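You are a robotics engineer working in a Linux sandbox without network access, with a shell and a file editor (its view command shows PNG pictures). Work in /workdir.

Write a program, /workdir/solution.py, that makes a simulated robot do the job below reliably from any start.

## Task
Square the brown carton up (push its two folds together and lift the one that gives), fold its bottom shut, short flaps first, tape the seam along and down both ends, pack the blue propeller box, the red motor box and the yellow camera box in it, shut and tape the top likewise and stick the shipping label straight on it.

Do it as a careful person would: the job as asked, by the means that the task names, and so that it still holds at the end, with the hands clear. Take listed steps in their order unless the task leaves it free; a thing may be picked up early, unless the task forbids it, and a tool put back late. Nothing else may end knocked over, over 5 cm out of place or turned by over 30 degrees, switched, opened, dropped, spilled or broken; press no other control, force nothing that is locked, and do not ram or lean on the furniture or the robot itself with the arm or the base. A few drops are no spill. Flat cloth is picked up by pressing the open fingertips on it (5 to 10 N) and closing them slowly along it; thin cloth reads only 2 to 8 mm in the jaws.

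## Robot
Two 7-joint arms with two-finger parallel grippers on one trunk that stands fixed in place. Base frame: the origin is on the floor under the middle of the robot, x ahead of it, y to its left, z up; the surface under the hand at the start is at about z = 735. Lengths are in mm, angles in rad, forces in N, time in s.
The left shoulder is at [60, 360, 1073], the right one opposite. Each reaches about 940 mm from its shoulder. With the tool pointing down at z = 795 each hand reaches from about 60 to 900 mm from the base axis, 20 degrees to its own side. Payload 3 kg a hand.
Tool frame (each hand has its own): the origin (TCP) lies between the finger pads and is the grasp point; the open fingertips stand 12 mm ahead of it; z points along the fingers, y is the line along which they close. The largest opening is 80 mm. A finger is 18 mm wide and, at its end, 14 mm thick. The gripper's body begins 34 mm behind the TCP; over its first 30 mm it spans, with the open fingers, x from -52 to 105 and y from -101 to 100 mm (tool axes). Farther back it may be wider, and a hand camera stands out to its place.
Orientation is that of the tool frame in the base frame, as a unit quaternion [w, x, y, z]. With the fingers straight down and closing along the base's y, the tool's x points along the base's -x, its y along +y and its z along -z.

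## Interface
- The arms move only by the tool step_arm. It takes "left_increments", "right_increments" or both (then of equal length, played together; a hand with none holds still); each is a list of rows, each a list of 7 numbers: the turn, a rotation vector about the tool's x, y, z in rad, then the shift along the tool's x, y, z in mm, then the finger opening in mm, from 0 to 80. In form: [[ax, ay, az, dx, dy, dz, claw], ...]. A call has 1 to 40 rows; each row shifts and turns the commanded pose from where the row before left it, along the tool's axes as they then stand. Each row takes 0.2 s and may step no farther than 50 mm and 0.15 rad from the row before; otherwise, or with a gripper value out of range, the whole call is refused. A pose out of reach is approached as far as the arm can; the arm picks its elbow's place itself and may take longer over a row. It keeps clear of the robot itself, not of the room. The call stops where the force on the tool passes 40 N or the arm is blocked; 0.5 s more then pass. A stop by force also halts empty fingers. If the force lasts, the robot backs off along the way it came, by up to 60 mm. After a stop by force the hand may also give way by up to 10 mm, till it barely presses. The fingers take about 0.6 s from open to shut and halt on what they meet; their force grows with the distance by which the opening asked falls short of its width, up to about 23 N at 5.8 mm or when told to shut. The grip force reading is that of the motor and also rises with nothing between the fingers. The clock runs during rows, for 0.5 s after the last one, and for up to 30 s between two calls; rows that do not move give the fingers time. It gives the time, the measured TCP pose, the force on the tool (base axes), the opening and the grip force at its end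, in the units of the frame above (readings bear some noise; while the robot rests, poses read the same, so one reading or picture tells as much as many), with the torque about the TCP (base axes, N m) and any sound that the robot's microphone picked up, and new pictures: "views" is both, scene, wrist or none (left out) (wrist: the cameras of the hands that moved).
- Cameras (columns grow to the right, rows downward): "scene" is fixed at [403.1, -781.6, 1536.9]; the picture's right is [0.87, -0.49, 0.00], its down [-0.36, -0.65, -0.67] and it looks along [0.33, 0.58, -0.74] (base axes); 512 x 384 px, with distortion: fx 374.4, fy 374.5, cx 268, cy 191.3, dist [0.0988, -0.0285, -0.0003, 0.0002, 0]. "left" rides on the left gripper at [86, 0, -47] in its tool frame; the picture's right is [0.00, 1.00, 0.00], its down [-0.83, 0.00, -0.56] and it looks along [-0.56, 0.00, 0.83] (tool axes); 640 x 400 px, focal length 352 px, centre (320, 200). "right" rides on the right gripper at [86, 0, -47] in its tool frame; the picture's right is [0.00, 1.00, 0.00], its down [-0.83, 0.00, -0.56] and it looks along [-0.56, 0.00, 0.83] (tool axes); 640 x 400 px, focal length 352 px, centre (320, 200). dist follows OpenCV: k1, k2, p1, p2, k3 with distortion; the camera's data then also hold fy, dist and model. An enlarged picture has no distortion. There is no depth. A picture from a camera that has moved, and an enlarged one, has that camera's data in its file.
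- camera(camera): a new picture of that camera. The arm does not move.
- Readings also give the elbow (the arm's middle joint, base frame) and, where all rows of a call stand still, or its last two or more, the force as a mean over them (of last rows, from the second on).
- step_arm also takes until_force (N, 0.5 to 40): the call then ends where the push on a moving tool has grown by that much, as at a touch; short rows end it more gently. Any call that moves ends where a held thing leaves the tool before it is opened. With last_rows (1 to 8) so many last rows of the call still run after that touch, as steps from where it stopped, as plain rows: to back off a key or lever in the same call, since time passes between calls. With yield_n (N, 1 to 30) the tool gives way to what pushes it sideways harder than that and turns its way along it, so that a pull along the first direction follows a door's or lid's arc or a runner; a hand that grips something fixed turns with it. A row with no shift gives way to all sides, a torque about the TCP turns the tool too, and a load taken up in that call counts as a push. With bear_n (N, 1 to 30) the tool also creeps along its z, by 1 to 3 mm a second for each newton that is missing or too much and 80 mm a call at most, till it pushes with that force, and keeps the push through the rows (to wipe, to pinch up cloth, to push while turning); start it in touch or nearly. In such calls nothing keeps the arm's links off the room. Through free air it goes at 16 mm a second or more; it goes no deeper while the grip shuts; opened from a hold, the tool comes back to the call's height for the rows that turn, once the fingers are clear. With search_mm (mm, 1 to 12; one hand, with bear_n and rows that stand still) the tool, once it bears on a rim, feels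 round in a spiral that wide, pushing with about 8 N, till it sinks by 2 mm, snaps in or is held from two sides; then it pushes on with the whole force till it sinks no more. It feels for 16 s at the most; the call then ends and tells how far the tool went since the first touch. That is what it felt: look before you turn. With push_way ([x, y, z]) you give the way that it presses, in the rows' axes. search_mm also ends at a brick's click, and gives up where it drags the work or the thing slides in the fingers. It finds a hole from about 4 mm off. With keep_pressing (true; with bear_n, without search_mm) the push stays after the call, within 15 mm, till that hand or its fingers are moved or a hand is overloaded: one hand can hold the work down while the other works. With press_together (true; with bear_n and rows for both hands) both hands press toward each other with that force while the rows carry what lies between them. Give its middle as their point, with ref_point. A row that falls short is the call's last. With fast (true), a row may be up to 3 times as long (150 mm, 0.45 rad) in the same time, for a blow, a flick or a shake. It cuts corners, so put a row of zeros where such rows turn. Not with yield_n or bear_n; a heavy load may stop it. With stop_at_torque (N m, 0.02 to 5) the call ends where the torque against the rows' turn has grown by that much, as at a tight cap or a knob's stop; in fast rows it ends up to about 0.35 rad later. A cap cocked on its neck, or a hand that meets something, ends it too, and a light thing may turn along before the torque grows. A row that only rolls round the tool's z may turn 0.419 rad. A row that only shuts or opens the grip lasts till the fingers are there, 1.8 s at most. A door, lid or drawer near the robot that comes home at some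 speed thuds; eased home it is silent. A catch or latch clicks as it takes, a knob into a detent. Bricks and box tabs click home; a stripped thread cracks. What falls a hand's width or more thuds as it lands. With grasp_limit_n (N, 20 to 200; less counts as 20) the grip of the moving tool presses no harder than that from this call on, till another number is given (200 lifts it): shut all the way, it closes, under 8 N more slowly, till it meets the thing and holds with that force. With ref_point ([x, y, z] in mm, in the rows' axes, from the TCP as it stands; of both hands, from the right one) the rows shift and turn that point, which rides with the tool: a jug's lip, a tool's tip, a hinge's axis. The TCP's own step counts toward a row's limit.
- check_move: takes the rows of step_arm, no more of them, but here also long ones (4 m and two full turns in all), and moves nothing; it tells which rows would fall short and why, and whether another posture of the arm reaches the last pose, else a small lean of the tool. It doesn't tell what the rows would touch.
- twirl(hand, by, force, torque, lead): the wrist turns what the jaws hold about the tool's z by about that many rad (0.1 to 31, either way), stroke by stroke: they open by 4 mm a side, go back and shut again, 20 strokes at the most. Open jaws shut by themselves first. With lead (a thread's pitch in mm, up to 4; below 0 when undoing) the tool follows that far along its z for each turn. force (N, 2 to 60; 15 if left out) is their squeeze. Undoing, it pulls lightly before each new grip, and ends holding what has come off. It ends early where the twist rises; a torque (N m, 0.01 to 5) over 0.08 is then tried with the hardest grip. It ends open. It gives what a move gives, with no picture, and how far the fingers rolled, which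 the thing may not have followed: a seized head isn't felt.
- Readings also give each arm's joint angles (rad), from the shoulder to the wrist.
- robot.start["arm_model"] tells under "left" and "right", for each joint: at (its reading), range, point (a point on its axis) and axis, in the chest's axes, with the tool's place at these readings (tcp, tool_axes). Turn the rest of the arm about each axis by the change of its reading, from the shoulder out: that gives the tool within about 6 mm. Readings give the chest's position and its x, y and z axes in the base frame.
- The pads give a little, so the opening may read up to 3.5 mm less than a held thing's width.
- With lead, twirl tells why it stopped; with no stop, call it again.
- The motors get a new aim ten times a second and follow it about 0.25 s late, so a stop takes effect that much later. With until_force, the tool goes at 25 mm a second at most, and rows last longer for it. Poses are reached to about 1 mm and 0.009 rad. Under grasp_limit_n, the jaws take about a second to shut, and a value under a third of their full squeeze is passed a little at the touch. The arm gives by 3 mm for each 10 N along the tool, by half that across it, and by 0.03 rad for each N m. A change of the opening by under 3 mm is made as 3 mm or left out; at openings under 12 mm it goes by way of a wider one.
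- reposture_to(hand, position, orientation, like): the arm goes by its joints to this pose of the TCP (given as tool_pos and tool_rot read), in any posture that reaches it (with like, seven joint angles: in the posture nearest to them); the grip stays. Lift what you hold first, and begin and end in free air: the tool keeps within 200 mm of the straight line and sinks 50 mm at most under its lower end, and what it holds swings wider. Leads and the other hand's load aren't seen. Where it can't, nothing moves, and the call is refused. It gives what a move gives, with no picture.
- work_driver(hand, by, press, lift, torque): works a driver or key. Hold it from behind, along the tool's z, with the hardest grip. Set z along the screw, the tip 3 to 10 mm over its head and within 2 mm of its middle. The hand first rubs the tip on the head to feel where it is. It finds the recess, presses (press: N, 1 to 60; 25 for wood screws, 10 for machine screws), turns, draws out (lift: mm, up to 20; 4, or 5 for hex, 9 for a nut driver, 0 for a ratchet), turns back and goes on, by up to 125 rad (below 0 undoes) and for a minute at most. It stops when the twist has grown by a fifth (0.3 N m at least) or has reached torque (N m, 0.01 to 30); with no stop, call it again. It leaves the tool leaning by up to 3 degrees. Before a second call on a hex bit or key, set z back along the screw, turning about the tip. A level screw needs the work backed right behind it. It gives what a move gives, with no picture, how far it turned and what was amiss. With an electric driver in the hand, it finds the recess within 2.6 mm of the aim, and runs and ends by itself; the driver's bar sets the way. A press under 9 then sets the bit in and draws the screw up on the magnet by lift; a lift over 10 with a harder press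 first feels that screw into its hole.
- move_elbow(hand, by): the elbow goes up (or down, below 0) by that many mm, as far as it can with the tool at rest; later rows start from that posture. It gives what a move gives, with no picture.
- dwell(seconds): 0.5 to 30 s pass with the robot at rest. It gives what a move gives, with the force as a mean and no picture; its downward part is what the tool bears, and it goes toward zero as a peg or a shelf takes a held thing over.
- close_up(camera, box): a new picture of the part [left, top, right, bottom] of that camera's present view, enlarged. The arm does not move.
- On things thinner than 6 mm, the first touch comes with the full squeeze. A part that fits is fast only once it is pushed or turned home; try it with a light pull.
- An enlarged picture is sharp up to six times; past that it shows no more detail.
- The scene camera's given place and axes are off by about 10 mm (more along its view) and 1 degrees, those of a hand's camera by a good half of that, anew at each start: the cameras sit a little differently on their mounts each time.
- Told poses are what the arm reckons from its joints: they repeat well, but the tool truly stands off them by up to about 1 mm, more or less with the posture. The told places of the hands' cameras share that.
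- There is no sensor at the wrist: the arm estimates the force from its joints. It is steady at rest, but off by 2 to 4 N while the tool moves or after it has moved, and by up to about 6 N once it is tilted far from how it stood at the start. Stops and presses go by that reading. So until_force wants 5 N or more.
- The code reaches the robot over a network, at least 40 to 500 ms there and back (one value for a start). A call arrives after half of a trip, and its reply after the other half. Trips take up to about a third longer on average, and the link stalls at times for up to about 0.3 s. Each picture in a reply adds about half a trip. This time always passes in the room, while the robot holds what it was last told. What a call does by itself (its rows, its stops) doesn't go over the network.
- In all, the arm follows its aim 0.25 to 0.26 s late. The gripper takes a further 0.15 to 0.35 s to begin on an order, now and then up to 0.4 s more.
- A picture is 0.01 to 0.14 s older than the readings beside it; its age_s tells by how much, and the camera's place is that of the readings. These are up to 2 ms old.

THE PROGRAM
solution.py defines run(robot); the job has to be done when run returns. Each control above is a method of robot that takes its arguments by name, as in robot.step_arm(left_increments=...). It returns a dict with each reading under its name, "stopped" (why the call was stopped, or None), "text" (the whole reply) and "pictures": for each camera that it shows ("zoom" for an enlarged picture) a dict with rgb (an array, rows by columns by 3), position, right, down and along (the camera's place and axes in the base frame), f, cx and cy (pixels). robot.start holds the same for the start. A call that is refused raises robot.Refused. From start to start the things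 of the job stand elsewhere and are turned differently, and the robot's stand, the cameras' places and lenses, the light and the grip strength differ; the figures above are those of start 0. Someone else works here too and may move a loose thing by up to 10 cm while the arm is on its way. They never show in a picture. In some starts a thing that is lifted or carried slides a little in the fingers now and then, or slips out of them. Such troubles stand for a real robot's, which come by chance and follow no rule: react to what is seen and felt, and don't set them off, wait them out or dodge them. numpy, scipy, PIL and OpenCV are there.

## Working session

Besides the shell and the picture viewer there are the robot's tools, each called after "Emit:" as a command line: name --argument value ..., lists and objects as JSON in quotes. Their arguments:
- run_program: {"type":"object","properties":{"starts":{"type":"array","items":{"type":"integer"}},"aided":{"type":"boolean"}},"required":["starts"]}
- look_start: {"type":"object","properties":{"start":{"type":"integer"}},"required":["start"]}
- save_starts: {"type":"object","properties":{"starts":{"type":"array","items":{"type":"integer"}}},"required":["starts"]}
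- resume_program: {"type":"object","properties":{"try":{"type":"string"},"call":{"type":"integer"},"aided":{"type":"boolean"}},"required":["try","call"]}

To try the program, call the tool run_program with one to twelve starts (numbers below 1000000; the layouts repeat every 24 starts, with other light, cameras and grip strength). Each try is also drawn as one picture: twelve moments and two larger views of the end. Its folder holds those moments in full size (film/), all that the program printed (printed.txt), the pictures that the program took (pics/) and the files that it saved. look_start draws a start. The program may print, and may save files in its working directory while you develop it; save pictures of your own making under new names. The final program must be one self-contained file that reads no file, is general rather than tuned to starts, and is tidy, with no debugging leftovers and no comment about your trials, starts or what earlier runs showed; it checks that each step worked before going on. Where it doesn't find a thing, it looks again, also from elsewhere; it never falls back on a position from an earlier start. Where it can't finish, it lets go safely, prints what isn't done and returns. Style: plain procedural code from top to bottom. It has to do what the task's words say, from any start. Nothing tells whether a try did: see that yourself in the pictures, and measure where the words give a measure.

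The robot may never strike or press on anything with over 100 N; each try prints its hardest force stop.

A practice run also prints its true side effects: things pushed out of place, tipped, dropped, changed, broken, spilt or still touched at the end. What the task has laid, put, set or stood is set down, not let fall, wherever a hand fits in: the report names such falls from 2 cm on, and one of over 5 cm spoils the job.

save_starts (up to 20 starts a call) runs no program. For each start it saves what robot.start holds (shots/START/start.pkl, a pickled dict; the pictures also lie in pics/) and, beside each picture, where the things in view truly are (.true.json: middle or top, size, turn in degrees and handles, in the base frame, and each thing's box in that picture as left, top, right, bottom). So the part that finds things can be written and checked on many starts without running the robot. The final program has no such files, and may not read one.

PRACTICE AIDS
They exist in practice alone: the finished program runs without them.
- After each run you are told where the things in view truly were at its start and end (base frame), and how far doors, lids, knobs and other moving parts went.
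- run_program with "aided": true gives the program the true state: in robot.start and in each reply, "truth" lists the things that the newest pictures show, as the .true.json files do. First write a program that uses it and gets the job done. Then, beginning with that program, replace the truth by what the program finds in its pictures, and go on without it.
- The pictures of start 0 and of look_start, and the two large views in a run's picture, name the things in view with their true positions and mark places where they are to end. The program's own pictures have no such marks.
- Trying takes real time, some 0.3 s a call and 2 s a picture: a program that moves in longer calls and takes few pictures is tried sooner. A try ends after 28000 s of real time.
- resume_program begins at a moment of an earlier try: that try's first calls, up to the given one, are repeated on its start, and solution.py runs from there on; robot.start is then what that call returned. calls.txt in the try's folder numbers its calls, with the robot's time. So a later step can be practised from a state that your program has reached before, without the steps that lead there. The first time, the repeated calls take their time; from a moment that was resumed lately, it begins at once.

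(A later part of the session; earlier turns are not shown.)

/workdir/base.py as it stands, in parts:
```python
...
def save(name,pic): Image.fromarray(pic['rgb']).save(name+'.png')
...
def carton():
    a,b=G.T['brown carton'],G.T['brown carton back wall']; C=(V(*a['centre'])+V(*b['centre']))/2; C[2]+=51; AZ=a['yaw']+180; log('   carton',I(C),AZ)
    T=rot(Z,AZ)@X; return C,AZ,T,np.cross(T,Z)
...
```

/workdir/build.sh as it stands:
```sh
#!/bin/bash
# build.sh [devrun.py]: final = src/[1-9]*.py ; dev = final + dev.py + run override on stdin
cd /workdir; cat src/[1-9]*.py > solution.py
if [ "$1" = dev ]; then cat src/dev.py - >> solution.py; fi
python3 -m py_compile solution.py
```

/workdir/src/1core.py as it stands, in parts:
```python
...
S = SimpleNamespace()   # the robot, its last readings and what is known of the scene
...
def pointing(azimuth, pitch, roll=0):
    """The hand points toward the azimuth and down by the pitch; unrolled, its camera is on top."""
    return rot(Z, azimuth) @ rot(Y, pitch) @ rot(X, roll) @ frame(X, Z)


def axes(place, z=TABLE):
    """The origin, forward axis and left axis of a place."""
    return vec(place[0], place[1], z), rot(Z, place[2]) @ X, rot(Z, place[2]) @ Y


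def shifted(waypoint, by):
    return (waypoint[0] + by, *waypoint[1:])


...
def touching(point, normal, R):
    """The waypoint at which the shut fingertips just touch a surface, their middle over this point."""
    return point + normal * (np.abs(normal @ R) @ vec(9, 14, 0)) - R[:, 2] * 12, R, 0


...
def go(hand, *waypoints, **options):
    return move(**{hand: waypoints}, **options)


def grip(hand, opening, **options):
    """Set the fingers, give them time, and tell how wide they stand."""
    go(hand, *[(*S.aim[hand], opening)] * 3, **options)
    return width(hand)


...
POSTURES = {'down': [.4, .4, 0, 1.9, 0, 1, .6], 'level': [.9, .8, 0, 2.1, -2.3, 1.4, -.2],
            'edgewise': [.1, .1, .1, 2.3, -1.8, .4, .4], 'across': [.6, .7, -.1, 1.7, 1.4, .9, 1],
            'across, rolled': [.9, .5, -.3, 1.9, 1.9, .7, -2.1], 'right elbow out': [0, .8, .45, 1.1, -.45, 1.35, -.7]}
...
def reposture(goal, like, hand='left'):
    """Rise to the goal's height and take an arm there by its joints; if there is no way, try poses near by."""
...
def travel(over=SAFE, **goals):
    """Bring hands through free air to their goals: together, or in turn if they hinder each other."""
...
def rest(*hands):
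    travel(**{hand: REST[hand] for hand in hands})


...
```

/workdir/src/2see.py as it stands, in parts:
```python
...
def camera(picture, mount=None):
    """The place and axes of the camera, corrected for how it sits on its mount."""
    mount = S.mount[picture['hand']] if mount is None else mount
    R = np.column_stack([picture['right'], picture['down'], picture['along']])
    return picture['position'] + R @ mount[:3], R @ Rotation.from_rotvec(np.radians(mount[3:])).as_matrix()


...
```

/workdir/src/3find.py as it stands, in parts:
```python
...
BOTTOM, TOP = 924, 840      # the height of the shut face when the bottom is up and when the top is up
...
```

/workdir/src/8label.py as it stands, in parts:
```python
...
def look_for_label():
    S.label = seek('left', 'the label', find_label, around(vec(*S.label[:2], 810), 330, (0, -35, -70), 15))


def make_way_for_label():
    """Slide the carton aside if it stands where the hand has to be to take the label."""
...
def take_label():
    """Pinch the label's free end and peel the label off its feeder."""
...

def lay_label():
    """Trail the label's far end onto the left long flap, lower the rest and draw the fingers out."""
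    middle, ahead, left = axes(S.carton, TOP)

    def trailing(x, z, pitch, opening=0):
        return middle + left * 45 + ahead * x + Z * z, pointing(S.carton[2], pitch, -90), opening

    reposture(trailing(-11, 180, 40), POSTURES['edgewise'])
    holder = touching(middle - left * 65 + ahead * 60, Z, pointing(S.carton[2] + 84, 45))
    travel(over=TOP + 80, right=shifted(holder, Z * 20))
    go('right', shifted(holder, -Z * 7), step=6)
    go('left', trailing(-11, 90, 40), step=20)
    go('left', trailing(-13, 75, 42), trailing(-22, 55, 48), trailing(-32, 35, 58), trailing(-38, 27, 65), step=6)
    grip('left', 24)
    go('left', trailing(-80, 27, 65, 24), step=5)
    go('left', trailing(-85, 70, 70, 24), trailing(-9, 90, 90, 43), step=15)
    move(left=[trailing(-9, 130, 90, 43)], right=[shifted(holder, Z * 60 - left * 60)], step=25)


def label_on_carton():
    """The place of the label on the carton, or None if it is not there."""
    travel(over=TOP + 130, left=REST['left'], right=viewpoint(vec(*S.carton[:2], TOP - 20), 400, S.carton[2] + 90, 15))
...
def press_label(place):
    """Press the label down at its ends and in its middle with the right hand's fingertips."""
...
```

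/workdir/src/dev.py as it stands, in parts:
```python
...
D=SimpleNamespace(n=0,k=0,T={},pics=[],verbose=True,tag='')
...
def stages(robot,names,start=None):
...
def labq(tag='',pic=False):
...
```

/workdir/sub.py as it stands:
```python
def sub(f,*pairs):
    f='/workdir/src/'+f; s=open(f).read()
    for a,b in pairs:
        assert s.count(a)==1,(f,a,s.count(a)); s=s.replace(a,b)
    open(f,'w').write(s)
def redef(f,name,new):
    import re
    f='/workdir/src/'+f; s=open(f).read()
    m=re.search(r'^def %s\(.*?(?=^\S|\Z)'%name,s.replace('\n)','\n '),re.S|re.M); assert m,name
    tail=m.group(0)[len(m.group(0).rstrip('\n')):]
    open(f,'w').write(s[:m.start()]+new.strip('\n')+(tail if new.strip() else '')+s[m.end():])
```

```bash
cd /workdir; cp src/8label.py /tmp/8label_old.py; python3 - <<'E'
from sub import *
redef('8label.py','lay_label','''
def lay_label():
    """Trail the label onto the left long flap, pin its far end with the right hand and draw the left fingers out."""
    middle, ahead, left = axes(S.carton, TOP)

    def trailing(x, z, pitch, opening=0):
        return middle + left * 45 + ahead * x + Z * z, pointing(S.carton[2], pitch, -90), opening

    pin = touching(middle + left * 28 + ahead * 45, Z, pointing(S.carton[2] + 84, 45, 10))
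    aside = shifted(pin, Z * 25 - left * 90)
    reposture(trailing(-11, 180, 40), POSTURES['edgewise'])
    travel(over=TOP + 80, right=aside)
    go('left', trailing(-11, 95, 40), step=20)
    go('left', trailing(-13, 75, 42), trailing(-24, 55, 47), trailing(-35, 40, 52), trailing(-41, 32, 55), step=6)
    go('right', shifted(pin, Z * 22), step=20)
    go('right', shifted(pin, -Z * 7), step=5)
    grip('left', 24)
    go('left', trailing(-85, 32, 55, 24), step=5)
    move(left=[trailing(-95, 70, 60, 24), trailing(-40, 130, 90, 43)],
         right=[shifted(pin, Z * 20), shifted(aside, Z * 40)], step=20)
''')
E
./build.sh dev <<'E'
def run(robot):
    def f():
        rest('right'); look_for_label(); make_way_for_label(); rest('right')
        take_label(); labq()
        global move
        old=move
        def g(*a,**o):
            r=old(*a,**o); labq(); D.k+=1; Image.fromarray(S.robot.r.camera(camera='right')['pictures']['right']['rgb']).save('s%02d.png'%D.k); D.n+=1; return r
        move=g
        try: lay_label()
        finally: move=old
        place=label_on_carton(); press_label(place); place=label_on_carton(); labq()
    stages(robot,[f],'/workdir/runs/110_start61/mark_tape_top.pkl')
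E
```

```text
(no output)
```

Emit:
resume_program --try "110_start61" --call 317 --aided true

```text
start 61: the program ran to its end; ended at 992 s after 64 calls; force stops 0; side effects: none; picture: runs/116_start61/film.png
truly, at the start (base frame, mm): brown carton middle [655.0, -108.0, 737.0], turned -82.0 degrees; blue propeller box middle [729.0, 350.0, 750.0], turned 99.0 degrees; brown carton inside top [611.0, -114.0, 823.0], turned -82.0 degrees; red motor box middle [688.0, 127.0, 752.0], turned -167.0 degrees; yellow camera box middle [629.0, 311.0, 752.0], turned 160.0 degrees; shipping label middle [839.0, 268.0, 810.0], turned -115.0 degrees; brown carton left bottom flap middle [561.0, -85.0, 744.0], turned to 0.0 degrees (shut 90.0, open 0.0); brown carton front bottom flap middle [562.0, -120.0, 737.0], turned to 0.0 degrees (shut 90.0, open 0.0); brown carton left wall middle [650.0, -73.0, 744.0], turned to 2.0 degrees (shut 90.0, open 0.0); brown carton back bottom flap middle [584.0, -289.0, 747.0], turned to 0.0 degrees (shut 90.0, open 0.0); brown carton back wall middle [677.0, -277.0, 747.0], turned to 178.0 degrees (shut 90.0, open 0.0); brown carton left top flap middle [740.0, -62.0, 744.0], turned to 0.0 degrees (shut 90.0, open 0.0); brown carton front top flap middle [748.0, -96.0, 737.0], turned to 0.0 degrees (shut 90.0, open 0.0); brown carton right wall middle [682.0, -312.0, 740.0], turned to 2.0 degrees (shut 90.0, open 0.0); brown carton back top flap middle [770.0, -264.0, 747.0], turned to 0.0 degrees (shut 90.0, open 0.0); label feeder middle [863.0, 257.0, 772.0], turned -115.0 degrees
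truly, at the end (base frame, mm): brown carton middle [693.0, -168.0, 787.0], turned -178.0 degrees; shipping label middle [688.0, -38.0, 840.0], turned -88.0 degrees; brown carton front top flap middle [691.0, -125.0, 838.0], turned to 90.3 degrees (shut 90.0, open 0.0); brown carton left top flap middle [765.0, -80.0, 831.0], turned to 94.2 degrees (shut 90.0, open 0.0); brown carton right top flap middle [607.0, -83.0, 831.0], turned to 93.9 degrees (shut 90.0, open 0.0); brown carton back top flap middle [681.0, -38.0, 838.0], turned to 90.4 degrees (shut 90.0, open 0.0); brown carton right wall middle [564.0, -86.0, 787.0], turned to 87.7 degrees (shut 90.0, open 0.0); brown carton left wall middle [808.0, -77.0, 787.0], turned to 87.7 degrees (shut 90.0, open 0.0); red tape gun middle [848.0, -419.0, 764.0], turned 2.0 degrees; brown carton back wall middle [680.0, 5.0, 787.0], turned to 92.3 degrees (shut 90.0, open 0.0); brown carton back bottom flap middle [681.0, -38.0, 737.0], turned to 90.0 degrees (shut 90.0, open 0.0)
truly, parts that move: brown carton left bottom flap turns from 90 (shut) to 0 (open) degrees: 0 at the start, 0 to 0 on the way, 0 at the end; brown carton front bottom flap turns from 90 (shut) to 0 (open) degrees: 0 at the start, 0 to 0 on the way, 0 at the end; brown carton left wall turns from 90 (shut) to 0 (open) degrees: 2 at the start, 2 to 87.7 on the way, 87.7 at the end; brown carton back bottom flap turns from 90 (shut) to 0 (open) degrees: 0 at the start, 0 to 90 on the way, 90 at the end; brown carton back wall turns from 90 (shut) to 0 (open) degrees: 178 at the start, 92.3 to 178 on the way, 92.3 at the end; brown carton left top flap turns from 90 (shut) to 0 (open) degrees: 0 at the start, 0 to 94.3 on the way, 94.2 at the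 end; brown carton front top flap turns from 90 (shut) to 0 (open) degrees: 0 at the start, 0 to 90.3 on the way, 90.3 at the end; brown carton right wall turns from 90 (shut) to 0 (open) degrees: 2 at the start, 2 to 87.7 on the way, 87.7 at the end
```

```bash
cd /workdir; cat runs/116_start61/log.txt | sed 's/  */ /g' | cut -c1-230 | tail -42; ls runs/116_start61/s*.png
```

```text
#327 l(744,329,1045) e(39,59,23) F(-2,-2,0) g56 j6!0.12 
#328 l(710,326,1021) e(0,-2,0) F(-2,-2,0) g56 
#329 l(768,301,831) e(0,-1,1) F(-2,-2,0) g56 
#330 l(800,286,831) e(0,-1,1) F(-3,-3,1) g56 
#331 l(796,288,835) e(0,-1,1) F(-2,-3,1) g0 
#332 l(760,305,933) e(0,-1,1) F(-1,-2,0) g0 
#333 l(760,304,969) e(0,-1,1) F(-2,-3,0) g0 
#334 l(830,451,965) e(-1,1,1) F(1,-4,1) g0 
 L feeder (-60,196,123) carton (197,545,93) yaw -80.0 tilt 49 hand (-1,-8,52) [76.0, 114.0, 0.0] [883.0, 982.0] 
#336 l(830,450,1021) e(-1,0,1) F(0,-5,0) g0 
 L feeder (-59,195,179) carton (197,544,149) yaw -80.0 tilt 49 hand (-1,-8,52) [76.0, 114.0, 0.0] [940.0, 1039.0] 
#339 l(681,-35,1020) e(-150,-486,0) F(-1,-3,1) g0 
#340 r(741,-150,880) e(1,-1,-1) F(0,0,2) g0 
 L feeder (14,-328,170) carton (25,45,140) yaw -88.0 tilt 51 hand (-1,-8,52) [76.0, 114.0, 0.0] [937.0, 1022.0] 
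#343 r(741,-149,882) e(0,0,0) F(1,0,1) g0 
 L feeder (14,-328,170) carton (25,45,140) yaw -88.0 tilt 51 hand (-1,-8,53) [76.0, 114.0, 0.0] [937.0, 1022.0] 
#346 l(680,-37,936) e(0,-1,1) F(-2,-3,1) g0 
 L feeder (13,-329,85) carton (24,44,55) yaw -88.0 tilt 51 hand (0,-9,53) [76.0, 114.0, 0.0] [852.0, 938.0] 
#349 l(650,-38,872) e(-1,-1,0) F(0,-2,0) g0 
 L feeder (-2,-338,47) carton (5,43,17) yaw -87.0 tilt 4 hand (-1,30,40) [76.0, 114.0, 0.0] [839.0, 875.0] 
#352 r(739,-65,880) e(2,-6,2) F(6,-11,4) g0 
 L feeder (-5,-335,46) carton (5,47,16) yaw -88.0 tilt 2 hand (-1,30,38) [76.0, 114.0, 0.0] [839.0, 873.0] 
#355 r(737,-59,855) e(0,0,6) F(0,-3,14) g0 
 L feeder (-3,-339,47) carton (4,43,17) yaw -88.0 tilt 6 hand (-2,29,40) [76.0, 114.0, 0.0] [839.0, 875.0] 
#358 l(649,-38,872) e(-1,-1,0) F(-5,-2,1) g24 
 L feeder (-8,-341,44) carton (-1,43,14) yaw -88.0 tilt 15 hand (-1,24,39) [76.0, 114.0, 0.0] [839.0, 869.0] 
#361 l(606,-41,873) e(0,-1,1) F(-1,-2,0) g24 
 L feeder (-10,-342,30) carton (-4,43,0) yaw -88.0 tilt 0 hand (-1,48,74) [76.0, 114.0, 0.0] [839.0, 840.0] 
#364 l(651,-38,970) e(0,0,0) F(-1,0,-1) g43 r(740,-150,921) e(0,-1,0) F(-1,-1,4) g0 
 L feeder (-10,-342,30) carton (-4,43,0) yaw -88.0 tilt 0 hand (-1,37,130) [76.0, 114.0, 0.0] [839.0, 840.0] 
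#367 l(419,299,1089) e(-1,-1,-1) F(-1,0,0) g80 r(701,-265,1082) e(0,-1,0) F(1,0,1) g79 
 look q0.78 n1 (685,-81,2) err (-1,1,0)
#370 r(704,-37,864) e(0,0,0) F(-1,0,2) g43 
#371 r(704,-37,854) e(0,0,0) F(-1,1,3) g43 
#372 r(704,-37,852) e(0,0,5) F(-4,-1,12) g43 
#373 r(703,-37,864) e(-1,0,0) F(1,1,0) g43 
#374 r(672,-38,853) e(0,0,-1) F(0,1,0) g43 
#375 r(672,-38,852) e(0,0,5) F(-4,-1,10) g44 
#376 r(672,-38,864) e(0,0,0) F(0,2,-2) g43 
#377 l(419,299,1090) e(-1,-1,0) F(-2,0,0) g80 r(693,-266,1082) e(0,-1,0) F(0,-1,1) g80 
 look q0.75 n1 (685,-81,2) err (-1,1,0)
 L feeder (-10,-342,30) carton (4,43,0) yaw -88.0 tilt 0 hand (-270,-336,250) [76.0, 114.0, 0.0] [839.0, 840.0] 
runs/116_start61/s01.png
runs/116_start61/s02.png
runs/116_start61/s03.png
runs/116_start61/s04.png
runs/116_start61/s05.png
runs/116_start61/s06.png
runs/116_start61/s07.png
runs/116_start61/s08.png
runs/116_start61/s09.png
runs/116_start61/s10.png
```

```bash
cd /workdir && ls && wc -l src/*.py && cat src/8label.py
```

```text
__pycache__
base.py
build.sh
data
ev.py
f.sh
kin.py
last.sh
lay.py
lays.py
mc.py
mont.py
new_cal.py
off.py
pics
rect.py
runs
shots
solution.py
src
start0
sub.py
sum.sh
t.py
t1.py
t_cal.py
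t_label.py
t_place.py
terse.sh
v
  273 src/1core.py
  138 src/2see.py
  278 src/3find.py
  271 src/4boxes.py
  190 src/5carton.py
  286 src/6seal.py
  145 src/7pack.py
  131 src/8label.py
   95 src/9run.py
  194 src/dev.py
 2001 total


# ---------------------------------------------------------------- labelling

def label_pinch(opening=56):
    """The left hand, edgewise, at the label's free end, which bends up about a line 38 mm in as the fingers shut."""
    middle, ahead, _ = axes(S.label, 810)
    R = pointing(S.label[2], 40, -90)
    return middle - ahead * 19 - R @ Z * np.interp(opening, (0, 16, 30, 49), (38.5, 38.3, 36.7, 32)), R, opening


def look_for_label():
    S.label = seek('left', 'the label', find_label, around(vec(*S.label[:2], 810), 330, (0, -35, -70), 15))


def make_way_for_label():
    """Slide the carton aside if it stands where the hand has to be to take the label."""
    p, R, opening = label_pinch()
    hand = np.vstack([p - axes(S.label)[1] * back + hand_points(opening) @ R.T for back in (0, 18, 36)])

    def room(place):
        points = outline(place, (250, 180))
        return min(gap(hand, [(place, 125, 90, TOP)]), gap(points, [feeder(), (S.gun, 155, 65, 793)]))

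    for attempt in range(4):
        look_at_carton(TOP - 20, shut_edges(TOP))
        if gap(hand, [(S.carton, 125, 90, TOP)]) > 12:
            return
        ranges = np.arange(S.edge + 95, 700, 10), np.arange(-330, -60, 10), np.arange(-8, 25, 8)
        places = np.stack(np.meshgrid(*ranges), -1).reshape(-1, 3)
        goal = max(places, key=lambda place: min(room(place), 30) - np.linalg.norm(place - S.carton) / 20)
        rest('left')
        drag(goal, vec(0, 0, TOP + 3), 90)
        S.carton = goal
    raise Trouble('the carton could not be moved away from the label')


def bend_wrist(least):
    """Turn the left hand about its sixth joint alone, if that joint reads less than this many rad."""
    for attempt in range(3):
        (p, R), (bend, roll) = S.aim['left'], np.degrees(S.now['left_joint angles'][5:])
        if bend > np.degrees(least) - 8:
            return
        axis, pivot = R @ rot(Z, roll) @ Y, p + R @ rot(Z, roll) @ vec(88, 0, -207)
        turns = [rot(axis, angle) for angle in np.linspace(0, np.degrees(least) - bend, 6)[1:]]
        go('left', *[(pivot + Q @ (p - pivot), Q @ R) for Q in turns], step=25)


def take_label():
    """Pinch the label's free end and peel the label off its feeder."""
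    pinch, ahead = label_pinch(), axes(S.label)[1]
    reposture(shifted(pinch, Z * 190 - ahead * 100), POSTURES['edgewise'])
    go('left', shifted(pinch, Z * 60 - ahead * 36), shifted(pinch, -ahead * 36), step=20)
    go('left', pinch, step=8)
    with suppress(Blocked):
        go('left', *[label_pinch(opening) for opening in (50, 44, 38, 30, 23, 16, 16, 16, 0, 0, 0)])
    go('left', shifted(label_pinch(0), Z * 98 - ahead * 39), step=6)
    go('left', shifted(S.aim['left'], Z * 35), step=20)
    bend_wrist(.45)


def lay_label():
    """Trail the label onto the left long flap, pin its far end with the right hand and draw the left fingers out."""
    middle, ahead, left = axes(S.carton, TOP)

    def trailing(x, z, pitch, opening=0):
        return middle + left * 45 + ahead * x + Z * z, pointing(S.carton[2], pitch, -90), opening

    pin = touching(middle + left * 28 + ahead * 45, Z, pointing(S.carton[2] + 84, 45, 10))
    aside = shifted(pin, Z * 25 - left * 90)
    reposture(trailing(-11, 180, 40), POSTURES['edgewise'])
    travel(over=TOP + 80, right=aside)
    go('left', trailing(-11, 95, 40), step=20)
    go('left', trailing(-13, 75, 42), trailing(-24, 55, 47), trailing(-35, 40, 52), trailing(-41, 32, 55), step=6)
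    go('right', shifted(pin, Z * 22), step=20)
    go('right', shifted(pin, -Z * 7), step=5)
    grip('left', 24)
    go('left', trailing(-85, 32, 55, 24), step=5)
    move(left=[trailing(-95, 70, 60, 24), trailing(-40, 130, 90, 43)],
         right=[shifted(pin, Z * 20), shifted(aside, Z * 40)], step=20)


def label_on_carton():
    """The place of the label on the carton, or None if it is not there."""
    travel(over=TOP + 130, left=REST['left'], right=viewpoint(vec(*S.carton[:2], TOP - 20), 400, S.carton[2] + 90, 15))
    look_at_carton(TOP - 20, shut_edges(TOP), here=True)
    middle, _, left = axes(S.carton)
    picture = photograph('right')
    guess = vec(*(middle + left * 45)[:2], S.carton[2])
    place, share = fit(picture, shades(picture), rectangle(-57, 57, -38, 38, TOP), guess, 65, 25)
    return place if share > .6 else None


def press_label(place):
    """Press the label down at its ends and in its middle with the right hand's fingertips."""
    middle, ahead, _ = axes(place, TOP)

    def pressing(x, z):
        return middle + ahead * x + Z * z, rot(Z, place[2] + 90) @ DOWN, 43

    travel(over=TOP + 70, right=pressing(16, 24))
    for x in (16, -16):
        go('right', pressing(x, 24), pressing(x, 14), step=10)
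        with suppress(Blocked):
            go('right', pressing(x, 7), pressing(x, 7), step=2)
        go('right', pressing(x, 24), step=10)


def stick_label():
    rest('right')
    look_for_label()
    offered = S.label
    for attempt in range(3):
        if (S.label - offered)[:2] @ axes(offered)[1][:2] > 16:
            raise Trouble('the label has no free end any more')
        make_way_for_label()
        rest('right')
        try:
            take_label()
            lay_label()
        except Slipped:
            grip('left', 40)
        place = label_on_carton()
        if place is not None:
            press_label(place)
            place = label_on_carton()
            if place is None or abs(wrap(place[2] - S.carton[2])) > 6:
                raise Trouble('the label does not sit straight')
            return
        look_for_label()
    raise Trouble('the label did not come onto the carton')
```

```bash
cd /workdir && cat src/1core.py && cat build.sh sum.sh f.sh && cat src/dev.py
```

```text
"""Erect a carton, pack three boxes in it, tape it shut and label it.

Lengths are in mm and angles in degrees. A pose is (position, rotation matrix), and a waypoint
is a pose with an optional finger opening. A place on the table is (x, y, yaw).
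"""
from contextlib import suppress
from types import SimpleNamespace

import cv2
import numpy as np
from scipy.optimize import least_squares
from scipy.spatial.transform import Rotation

X, Y, Z = np.eye(3)
HANDS = ('left', 'right')
SHOULDER = {'left': np.array([60., 360., 1073.]), 'right': np.array([60., -360., 1073.])}
TABLE = 735.
SAFE = 1090.            # a fingertip at this height clears everything on the table

S = SimpleNamespace()   # the robot, its last readings and what is known of the scene


class Trouble(Exception):
    """A step did not work."""


class OutOfReach(Trouble):
    """An arm could not follow its path."""


class Blocked(Trouble):
    """A move ran into something."""


class Slipped(Trouble):
    """What a hand held has left it."""


# ---------------------------------------------------------------- geometry

def vec(*values):
    return np.array(values, float)


def unit(v):
    return np.asarray(v, float) / np.linalg.norm(v)


def sin(angle):
    return np.sin(np.radians(angle))


def cos(angle):
    return np.cos(np.radians(angle))


def wrap(angle, period=360):
    return (angle + period / 2) % period - period / 2


def bearing(v):
    return np.degrees(np.arctan2(v[1], v[0]))


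def rot(axis, angle):
    return Rotation.from_rotvec(unit(axis) * np.radians(angle)).as_matrix()


def frame(z, x):
    """The tool's orientation with its fingers along z and its camera side toward x."""
    z = unit(z)
    x = unit(x - z * (x @ z))
    return np.column_stack([x, np.cross(z, x), z])


DOWN = frame(-Z, -X)


def pointing(azimuth, pitch, roll=0):
    """The hand points toward the azimuth and down by the pitch; unrolled, its camera is on top."""
    return rot(Z, azimuth) @ rot(Y, pitch) @ rot(X, roll) @ frame(X, Z)


def axes(place, z=TABLE):
    """The origin, forward axis and left axis of a place."""
    return vec(place[0], place[1], z), rot(Z, place[2]) @ X, rot(Z, place[2]) @ Y


def shifted(waypoint, by):
    return (waypoint[0] + by, *waypoint[1:])


def back_off(waypoint, distance):
    return shifted(waypoint, -waypoint[1][:, 2] * distance)


def touching(point, normal, R):
    """The waypoint at which the shut fingertips just touch a surface, their middle over this point."""
    return point + normal * (np.abs(normal @ R) @ vec(9, 14, 0)) - R[:, 2] * 12, R, 0


# ---------------------------------------------------------------- motion

def pose(hand):
    w, x, y, z = S.now[hand + '_tool_rot']
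    return vec(*S.now[hand + '_tool_pos']), Rotation.from_quat([x, y, z, w]).as_matrix()


def force(hand):
    return vec(*S.now[hand + '_contact_force'])


def width(hand):
    return S.now[hand + '_grip_width']


def move(step=45, turn=8, **options):
    """Take the hands named in the options through their waypoints, side by side."""
    paths = {hand: options.pop(hand) for hand in HANDS if hand in options}
    rows = {hand: [] for hand in paths}
    for i in range(max(map(len, paths.values()))):
        goals = {hand: path[min(i, len(path) - 1)] for hand, path in paths.items()}
        turns = {hand: Rotation.from_matrix(S.aim[hand][1].T @ goals[hand][1]).as_rotvec() for hand in paths}
        count = int(np.ceil(max(max(np.linalg.norm(goals[hand][0] - S.aim[hand][0]) / step,
                                    np.degrees(np.linalg.norm(turns[hand])) / turn, 1) for hand in paths)))
        for hand, goal in goals.items():
            p, R = S.aim[hand]
            if len(goal) > 2:
                S.claw[hand] = goal[2]
            for k in range(count):
                now = R @ Rotation.from_rotvec(turns[hand] * k / count).as_matrix()
                row = [*turns[hand] / count, *now.T @ (goal[0] - p) / count, S.claw[hand]]
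                rows[hand].append([float(v) for v in row])
            S.aim[hand] = goal[:2]
    for i in range(0, max(map(len, rows.values())), 40):
        S.now = S.robot.step_arm(**{hand + '_increments': r[i:i + 40] for hand, r in rows.items()}, **options)
        if S.now['stopped'] or 'short' in S.now['text']:
            for hand in paths:
                S.aim[hand] = pose(hand)
            if 'left the tool' in S.now['text']:
                raise Slipped('a thing slipped out of the fingers')
            if 'until_force' in options and S.now['stopped']:
                return True
            if S.now['stopped']:
                raise Blocked('a hand ran into something')
            raise OutOfReach('a pose is out of reach')
    return False


def go(hand, *waypoints, **options):
    return move(**{hand: waypoints}, **options)


def grip(hand, opening, **options):
    """Set the fingers, give them time, and tell how wide they stand."""
    go(hand, *[(*S.aim[hand], opening)] * 3, **options)
    return width(hand)


def lean_and_spin(R):
    """Split an orientation into a lean from straight down and a spin about the vertical."""
    axis = np.cross(-Z, R[:, 2])
    lean = axis / max(np.linalg.norm(axis), 1e-9) * np.arccos(np.clip(-R[2, 2], -1, 1))
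    return lean, bearing(Rotation.from_rotvec(-lean).as_matrix() @ R @ DOWN.T @ X)


def swing(hand, start, goal):
    """Waypoints from one pose to another that turn the wrist the way its last joint allows."""
    side = 1 if hand == 'left' else -1
    ends = []
    for p, R in (start[:2], goal[:2]):
        lean, spin = lean_and_spin(R)
        middle = bearing(p - 207 * R[:, 2] - SHOULDER[hand]) - 45 * side
        ends.append(vec(*p, *lean, middle + wrap(spin - middle)))
    change = ends[1] - ends[0]
    count = int(max(abs(change[6]) / 24, np.linalg.norm(change[3:6]) / .4)) + 1
    steps = [ends[0] + change * k / count for k in range(1, count + 1)]
    return [(s[:3], Rotation.from_rotvec(s[3:6]).as_matrix() @ rot(Z, s[6]) @ DOWN, *goal[2:]) for s in steps]


def stretch(hand, p, R):
    """How far an arm is stretched in a pose, up to the wrist, which stands 88 mm off the tool's axis."""
    x, y, z = (p - SHOULDER[hand]) @ R
    return np.hypot(z - 207, np.hypot(x, y) - 88)


def raised(hand, waypoint, height):
    """The waypoint lifted to a height, and drawn toward the shoulder if it would be out of reach there."""
    p, R = waypoint[:2]
    if p[2] >= height:
        return waypoint
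    inward = unit((SHOULDER[hand] - p) * (1, 1, 0))
    back = next((d for d in range(0, 150, 5) if stretch(hand, vec(*p[:2], height) + inward * d, R) < 710), 0)
    return vec(*p[:2], height) + inward * back, *waypoint[1:]


def route(hand, goal, over):
    """Waypoints up to the height 'over', across and down to the goal."""
    up = raised(hand, S.aim[hand], over)
    return [up, *swing(hand, up, raised(hand, goal, over)), goal]


# Joint angles near which the left arm has room for each way of holding the hand, and the right arm leaves room for it.
POSTURES = {'down': [.4, .4, 0, 1.9, 0, 1, .6], 'level': [.9, .8, 0, 2.1, -2.3, 1.4, -.2],
            'edgewise': [.1, .1, .1, 2.3, -1.8, .4, .4], 'across': [.6, .7, -.1, 1.7, 1.4, .9, 1],
            'across, rolled': [.9, .5, -.3, 1.9, 1.9, .7, -2.1], 'right elbow out': [0, .8, .45, 1.1, -.45, 1.35, -.7]}
REST = {'left': (vec(420, 300, SAFE), DOWN, 80), 'right': (vec(520, -520, SAFE), DOWN, 80)}


def reposture(goal, like, hand='left'):
    """Rise to the goal's height and take an arm there by its joints; if there is no way, try poses near by."""
    p, R = S.aim[hand]
    start = vec(*p[:2], max(p[2], goal[0][2]))
    x, y, z, w = Rotation.from_matrix(goal[1]).as_quat()
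    for share, aside in ((0, (0, 0, 0)), (0, (35, 0, 25)), (.5, (35, 0, 25)), (1, (0, 0, 60)), (1, (70, 0, 90))):
        with suppress(OutOfReach, S.robot.Refused):
            go(hand, (start + (goal[0] + aside - start) * share, R, *goal[2:]))
            S.now = S.robot.reposture_to(hand=hand, position=[float(v) for v in goal[0] + aside],
                                         orientation=[float(v) for v in (w, x, y, z)], like=[float(v) for v in like])
            S.aim[hand] = pose(hand)
            if S.now['stopped']:
                raise Blocked('a hand ran into something')
            return go(hand, goal) if any(aside) else None
    go(hand, *swing(hand, S.aim[hand], goal))


def unwound(hand):
    """The joint angles that undo a shoulder which has turned the long way round, or None if it has not."""
    q = S.now[hand + '_joint angles']
    if q[1] < 0 and abs(q[0]) > 1.7:
        return [q[0] - np.pi * np.sign(q[0]), -q[1], q[2] - np.pi * np.sign(q[2]), *q[3:]]


def arrive(hand, goal, over):
    """Finish a hand's journey, if it has not come to its goal or has come there with its shoulder wound up."""
    like = unwound(hand)
    if like:
        go(hand, *route(hand, REST[hand][:2], over))
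        reposture((vec(*goal[0][:2], max(goal[0][2], over) + 45), *goal[1:]), like, hand)
    p, R = pose(hand)
    turned = np.degrees(Rotation.from_matrix(R.T @ goal[1]).magnitude())
    if np.linalg.norm(p - goal[0]) > 1.6 or turned > 2:
        S.aim[hand] = p, R
        go(hand, *route(hand, goal, over) if np.linalg.norm((p - goal[0])[:2]) > 10 or turned > 6 else [goal])


def travel(over=SAFE, **goals):
    """Bring hands through free air to their goals: together, or in turn if they hinder each other."""
    routes = {hand: route(hand, goal, over) for hand, goal in goals.items()}
    longest = max(map(len, routes.values()))
    with suppress(OutOfReach):
        move(**{hand: r[:-1] + r[-2:-1] * (longest - len(r)) + r[-1:] for hand, r in routes.items()})
    try:
        for hand in goals:
            arrive(hand, goals[hand], over)
    except OutOfReach:
        if len(goals) == 1:
            raise
        for hand in reversed(goals):
            arrive(hand, goals[hand], over)


def rest(*hands):
    travel(**{hand: REST[hand] for hand in hands})


def begin(robot):
    S.robot, S.now = robot, robot.start
    S.gun_home, S.erect, S.carrying = None, False, False
    S.aim = {hand: pose(hand) for hand in HANDS}
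    S.claw = {hand: 80 for hand in HANDS}
    S.mount = {hand: np.zeros(6) for hand in HANDS}

#!/bin/bash
# build.sh [devrun.py]: final = src/[1-9]*.py ; dev = final + dev.py + run override on stdin
cd /workdir; cat src/[1-9]*.py > solution.py
if [ "$1" = dev ]; then cat src/dev.py - >> solution.py; fi
python3 -m py_compile solution.py
#!/bin/bash
# sum.sh NNN [lines]: stage marks and failure tail of every try of a run
for R in runs/$1_*; do echo "### $R $(grep '^==' $R/log.txt | awk '{printf "%s:%s ",substr($2,1,9),$4}') $(cat $R/printed.txt|tail -2)"
grep -h "thud\|left the tool" $R/log.txt | cut -c1-200
if grep -q FAIL $R/log.txt; then grep -B${2:-4} -A1 FAIL $R/log.txt | sed 's/  */ /g' | cut -c1-260; fi; done; date
f () 
{ 
    awk -v a=$2 -v b=$3 '/^#/{n=substr($1,2)+0} n>=a&&n<=b' runs/$1/log.txt | sed 's/  */ /g' | cut -c1-${4:-150}
}

# ================================================================ DEV ONLY
import pickle, os, time
from PIL import Image
np.set_printoptions(suppress=True,precision=2,linewidth=200)
D=SimpleNamespace(n=0,k=0,T={},pics=[],verbose=True,tag='')
def log(*a):
    with open('log.txt','a') as f: print(*a,file=f)
def I(v): return '('+','.join('%d'%round(float(x)) for x in v)+')'
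def truth(r,show=True):
    for t in r.get('truth') or []: D.T[t['name']]=t
    Q={t['name'].replace('brown carton','').strip():t for t in r.get('truth') or []}
    s=' '.join('%s=%.0f'%(''.join(w[0] for w in n.split()[:-1])+n.split()[-1][0].upper(),t['now']) for n,t in sorted(Q.items()) if 'now' in t and abs(t['now'])>1.5 and n not in('back wall','right wall'))
    c=Q.get('')
    g=Q.get('red tape gun')
    if g and g['centre'][2]>770:
        p,R=pose('right'); s+=' gun'+I((np.array(g['centre'])-p)@R)+' t%.0f'%(g['tilt']-np.degrees(np.arccos(-R[2,2])))
    s+=''.join(' '+n for n in Q if 'tape' in n and n!='red tape gun')
    w=([I([*c['centre'],c['yaw'],c['tilt']])] if c else [])+s.split(); old=getattr(D,'w',set())
    if show and Q: log('    T',*[x for x in w if x not in old]); D.w=set(w)
class Spy:
    def __init__(s,r): s.r=r; s.start=r.start; s.Refused=r.Refused
    def __getattr__(s,name):
        f=getattr(s.r,name)
        def call(**kw):
            try: r=f(**kw)
            except s.Refused as e: log('   refused',name,str(e)[:260]); raise
            D.n+=1
            if name=='camera':
                r['pictures'][kw['camera']]['opening']=S.now.get(kw['camera']+'_grip_width',0)
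                truth(r,False); D.pics.append((D.n,kw['camera'],r['pictures'][kw['camera']],r.get('truth')))
            elif 'left_tool_pos' in r and D.verbose:
                o='#%d'%D.n
                for h in HANDS:
                    if h+'_increments' in kw or kw.get('hand')==h:
                        p=np.array(r[h+'_tool_pos']); q=np.array(r[h+'_joint angles']); lo,hi=np.array(RANGE).T; m=np.minimum(q-lo,hi-q)
                        o+=' %s%s e%s F%s g%.0f'%(h[0],I(p),I(p-S.aim[h][0]),I(r[h+'_contact_force']),r[h+'_grip_width'])+(' M%.2f gf%.0f'%(np.array(r[h+'_torque'])@pose(h)[1][:,2],r[h+'_grip_force']) if 19<r[h+'_grip_width']<33 and h=='right' else '')+(' j%d!%.2f'%(m.argmin()+1,m.min()) if m.min()<.15 else '')+(' '+str(q.round(1)).replace(' ',',').replace(',,',',') if getattr(D,'q','')==h else '')
                x=[l for l in r['text'].split('\n') if ('short' in l or not l.startswith(('left','right','time','chest','stopped','stops so'))) and l]
                log(o,(r['stopped'] or '')[:220],' '.join(x)[:300])
            return r
        return call
RANGE=[[-2.86234, 2.86234], [-1.72788, 1.72788], [-2.86234, 2.86234], [0.10472, 3.03687], [-2.86234, 2.86234], [-0.57596, 3.12414], [-3.64774, 2.07694]]
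def snap(P=None,size=250,cam='scene'):
    D.k+=1; name='s%02d'%D.k; R=S.robot.r
    if P is None: r=R.camera(camera=cam); pic=r['pictures'][cam]
    else:
        if not hasattr(D,'scene'):
            D.scene=R.start.get('pictures',{}).get('scene')
            if D.scene is None: D.scene=R.camera(camera=cam)['pictures'][cam]; D.n+=1
        pic=D.scene; d=np.array(P)-pic['position']; z=d@pic['along']; u=pic['cx']+pic['f']*(d@pic['right'])/z; v=pic['cy']+pic['f']*(d@pic['down'])/z
        hh=size*pic['f']/z; H,W=pic['rgb'].shape[:2]
        r=R.close_up(camera=cam,box=[int(max(0,u-hh*W/H)),int(max(0,v-hh)),int(min(W,u+hh*W/H)),int(min(H,v+hh))]); pic=r['pictures']['zoom']
    D.n+=1; Image.fromarray(pic['rgb']).save(name+'.png'); log('   snap',name); truth(r); return pic
def tr(): truth(S.robot.r.camera(camera='scene')); D.n+=1
def thing(n):
    t=D.T.get(n); log('    ',n,t and {k:v for k,v in t.items() if k in('centre','yaw','tilt')}); return t
def joints(): log('    q',*[np.round(S.now[h+'_joint angles'],2) for h in HANDS])
def mark(name):
    log('== %s call %d t=%.0f'%(name,D.n,S.now['time_s']))
    pickle.dump(({k:v for k,v in vars(S).items() if k not in('robot','now')},D.n,D.T,getattr(D,'scene',None)),open('mark_%s.pkl'%name,'wb'))
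def restore(path):
    st,D.n,D.T,sc=pickle.load(open(path,'rb')); vars(S).update(st)
    if sc is not None: D.scene=sc
def dump(): pickle.dump((D.pics,{k:v for k,v in vars(S).items() if k not in('robot','now')}),open('pics.pkl','wb'))
def check():
    T=D.T
    def e(p,t,dy=0,per=360): return np.round(vec(p[0]-t['centre'][0],p[1]-t['centre'][1],wrap(p[2]-t['yaw']-dy,per)),1)
    o=['edge',round(S.edge),'end',S.end]
    for c,nm in(('blue','blue propeller box'),('red','red motor box'),('yellow','yellow camera box')):
        if nm in T and c in S.boxes: o+=[c,I(S.boxes[c][0]),e(S.boxes[c][0],T[nm],0,180)]
    if 'shipping label' in T: o+=['label',e(S.label,T['shipping label'],90)]
    if 'red tape gun' in T: o+=['gun',I(S.gun),e(S.gun,T['red tape gun'])]
    log(*o)
def ctruth():
    T=D.T; a,b=T.get('brown carton'),T.get('brown carton back wall')
    log('   carton est',np.round(S.carton,1),'true front',a and (a['centre'],a['yaw']),'back',b and b['centre'])
def stages(robot,names,start=None):
    begin(Spy(robot))
    if start: restore(start)
    try:
        for n in names:
            (globals()[n] if isinstance(n,str) else n)()
            if isinstance(n,str):
                if D.verbose: tr()
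                ctruth(); mark(n)
                if n in('survey','clear_the_table'): check()
    except Exception as e:
        import traceback; log('FAIL',repr(e),[(f.name,f.lineno) for f in traceback.extract_tb(e.__traceback__)][1:]); joints(); snap()
        if isinstance(e,Trouble): log('letting go'); let_go_safely()
    dump()
def tracing(fn):
    """run fn with every multi-waypoint go split up and traced"""
    global go
    old=go
    def g(hand,*ws,**o):
        for w in ws:
            r=old(hand,w,**o); tr()
            if r: break
        return r
    go=g
    try: fn()
    finally: go=old
def sn(): snap(vec(*S.carton[:2],860),260)
def after(fn):
    """run fn with the truth logged after every move"""
    global move
    old=move
    def g(*a,**o):
        r=old(*a,**o); tr(); return r
    move=g
    try: fn()
    finally: move=old
def ends(top):
    """montage of the carton's far end, top and near end, rectified"""
    m,a,l=axes(S.carton,top); v=D.verbose; D.verbose=False; out=[]
    def rect(pic,o,ex,ey,w,h):
        g=o+np.arange(-w,w,.7)[None,:,None]*ex+np.arange(-h,h,.7)[:,None,None]*ey
        return sample(pic['rgb'],project(pic,g))
    travel(over=top+140,left=REST['left'],right=(m+a*195-l*150+Z*110,rot(Z,S.carton[2]+130)@rot(Y,-12)@DOWN,80))
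    p=photograph('right'); out.append(rect(p,m+a*123.3-Z*35,l,-Z,70,50)); out.append(rect(p,m+a*60,l,a,70,70))
    travel(over=top+140,right=(m-a*135-l*60+Z*150,rot(Z,S.carton[2]+20)@rot(Y,-12)@DOWN,80))
    q=photograph('right'); out.append(rect(q,m-a*60,l,a,70,70)); out.append(rect(q,m-a*123.3-Z*35,-l,-Z,70,50))
    H=max(o.shape[0] for o in out); D.k+=1
    Image.fromarray(np.hstack([np.pad(o,((0,H-o.shape[0]),(0,4),(0,0))) for o in out])).save('s%02d.png'%D.k); D.verbose=v
def state(path):
    def f():
        aim,claw=S.aim,S.claw; vars(S).update(pickle.load(open(path+'/pics.pkl','rb'))[1]); S.aim=aim
    return f
def whole(robot,first=0,last=99,start=None): stages(robot,[f.__name__ for f in STEPS.values()][first:last],start)
_look=look_at_carton
def look_at_carton(*a,**k):
    n=len(D.pics); _look(*a,**k); T={t['name']:t for t in D.pics[-1][3] or []}; f,b=T.get('brown carton'),T.get('brown carton back wall')
    log('   look q%.2f n%d'%(D.share,len(D.pics)-n),I(S.carton),'err '+I(S.carton-vec(*np.add(f['centre'],b['centre'])[:2]/2,S.carton[2]+wrap(f['yaw']-S.carton[2],180))) if f and b else '')
_cg=confirm_gun
def confirm_gun(p):
    r=_cg(p); log('   confirm',r); return r
_fit=fit
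def fit(*a,**k):
    r=_fit(*a,**k); D.share=r[1]; return r
def lab():
    r=S.robot.r.camera(camera='left'); D.n+=1; t={x['name']:x for x in r['truth']}.get('shipping label')
    if not t:
        r=S.robot.r.camera(camera='scene'); D.n+=1; t={x['name']:x for x in r['truth']}.get('shipping label')
    m,a,l=axes(S.carton,TOP)
    log('      label',t and (I((vec(*t['centre'])-m)@rot(Z,S.carton[2])),round(wrap(t['yaw']+90-S.carton[2])),t['tilt'],t['size'],t['foot_top_z'],'hand',I((vec(*t['centre'])-pose('left')[0])@pose('left')[1])))
def flat_label(fn=None):
    global TOP,go
    TOP=749; S.carton=vec(*placed(S.carton[None],vec(0,-170,0)[None])[0,0,:2],S.carton[2]); S.clear=950
    rest('right'); look_for_label(); lab()
    take_label(); lab()
    old=go
    def g(hand,*ws,**o):
        for w in ws:
            old(hand,w,**o)
            if hand=='left': lab()
    go=g
    lay_label(); go=old; lab(); snap(vec(*S.carton[:2],800),200)
def labq(tag='',pic=False):
    r=S.robot.r.camera(camera='left'); D.n+=1; t={x['name']:x for x in r['truth']}.get('shipping label'); im=r['pictures']['left']['rgb']
    if not t:
        r=S.robot.r.camera(camera='scene'); D.n+=1; t={x['name']:x for x in r['truth']}.get('shipping label')
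    if pic: D.k+=1; Image.fromarray(im).save('s%02d.png'%D.k)
    if t:
        c=vec(*t['centre']); m,a,l=axes(S.carton,TOP)
        log('      L',tag,'feeder',I((c-axes(S.label,810)[0])@rot(Z,S.label[2])),'carton',I((c-m)@rot(Z,S.carton[2])),'yaw',t['yaw'],'tilt',t['tilt'],'hand',I((c-pose('left')[0])@pose('left')[1]),t.get('size'),t.get('foot_top_z'),'s%02d'%D.k if pic else '')
    else: log('      L',tag,'unseen')
def watching(fn,pic=True):
    global move
    old=move
    def g(*a,**o):
        r=old(*a,**o)
        if 'left' in o: labq(pic=pic)
        return r
    move=g
    try: fn()
    finally: move=old
def ltruth():
    for cam in('left','scene','right'):
        r=S.robot.r.camera(camera=cam); D.n+=1; T={x['name']:x for x in r['truth']}; D.T.update(T)
        if 'shipping label' in T: return T['shipping label'],r['pictures'][cam]['rgb']
    return None,None
def lshow(tag):
    t,im=ltruth(); f=D.T['label feeder']
    if not t: log('   ',tag,'unseen'); return None,None
    c=vec(*t['centre']); a=(c-vec(*f['centre'][:2],810))@rot(Z,f['yaw']+90)+X*26; h=(c-pose('left')[0])@pose('left')[1]
    log('   ',tag,'feeder',I(a),'yaw',round(wrap(t['yaw']-f['yaw'])),'tilt',t['tilt'],'hand',I(h),'F',I(force('left'))); return a,h
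def lay_back(home):
    middle,ahead,_=axes(home,810); middle=middle-ahead*3
    def trailing(x, z, pitch, opening=0): return middle + ahead * x + Z * z, pointing(home[2], pitch, -90), opening
    go('left', trailing(-11, 120, 40), trailing(-11, 90, 40), step=20)
    go('left', trailing(-13, 75, 42), trailing(-22, 55, 48), trailing(-32, 35, 58), trailing(-38, 27, 65), step=6)
    grip('left', 24)
    go('left', trailing(-80, 27, 65, 24), step=5)
    go('left', trailing(-95, 70, 60, 24), step=15)
```

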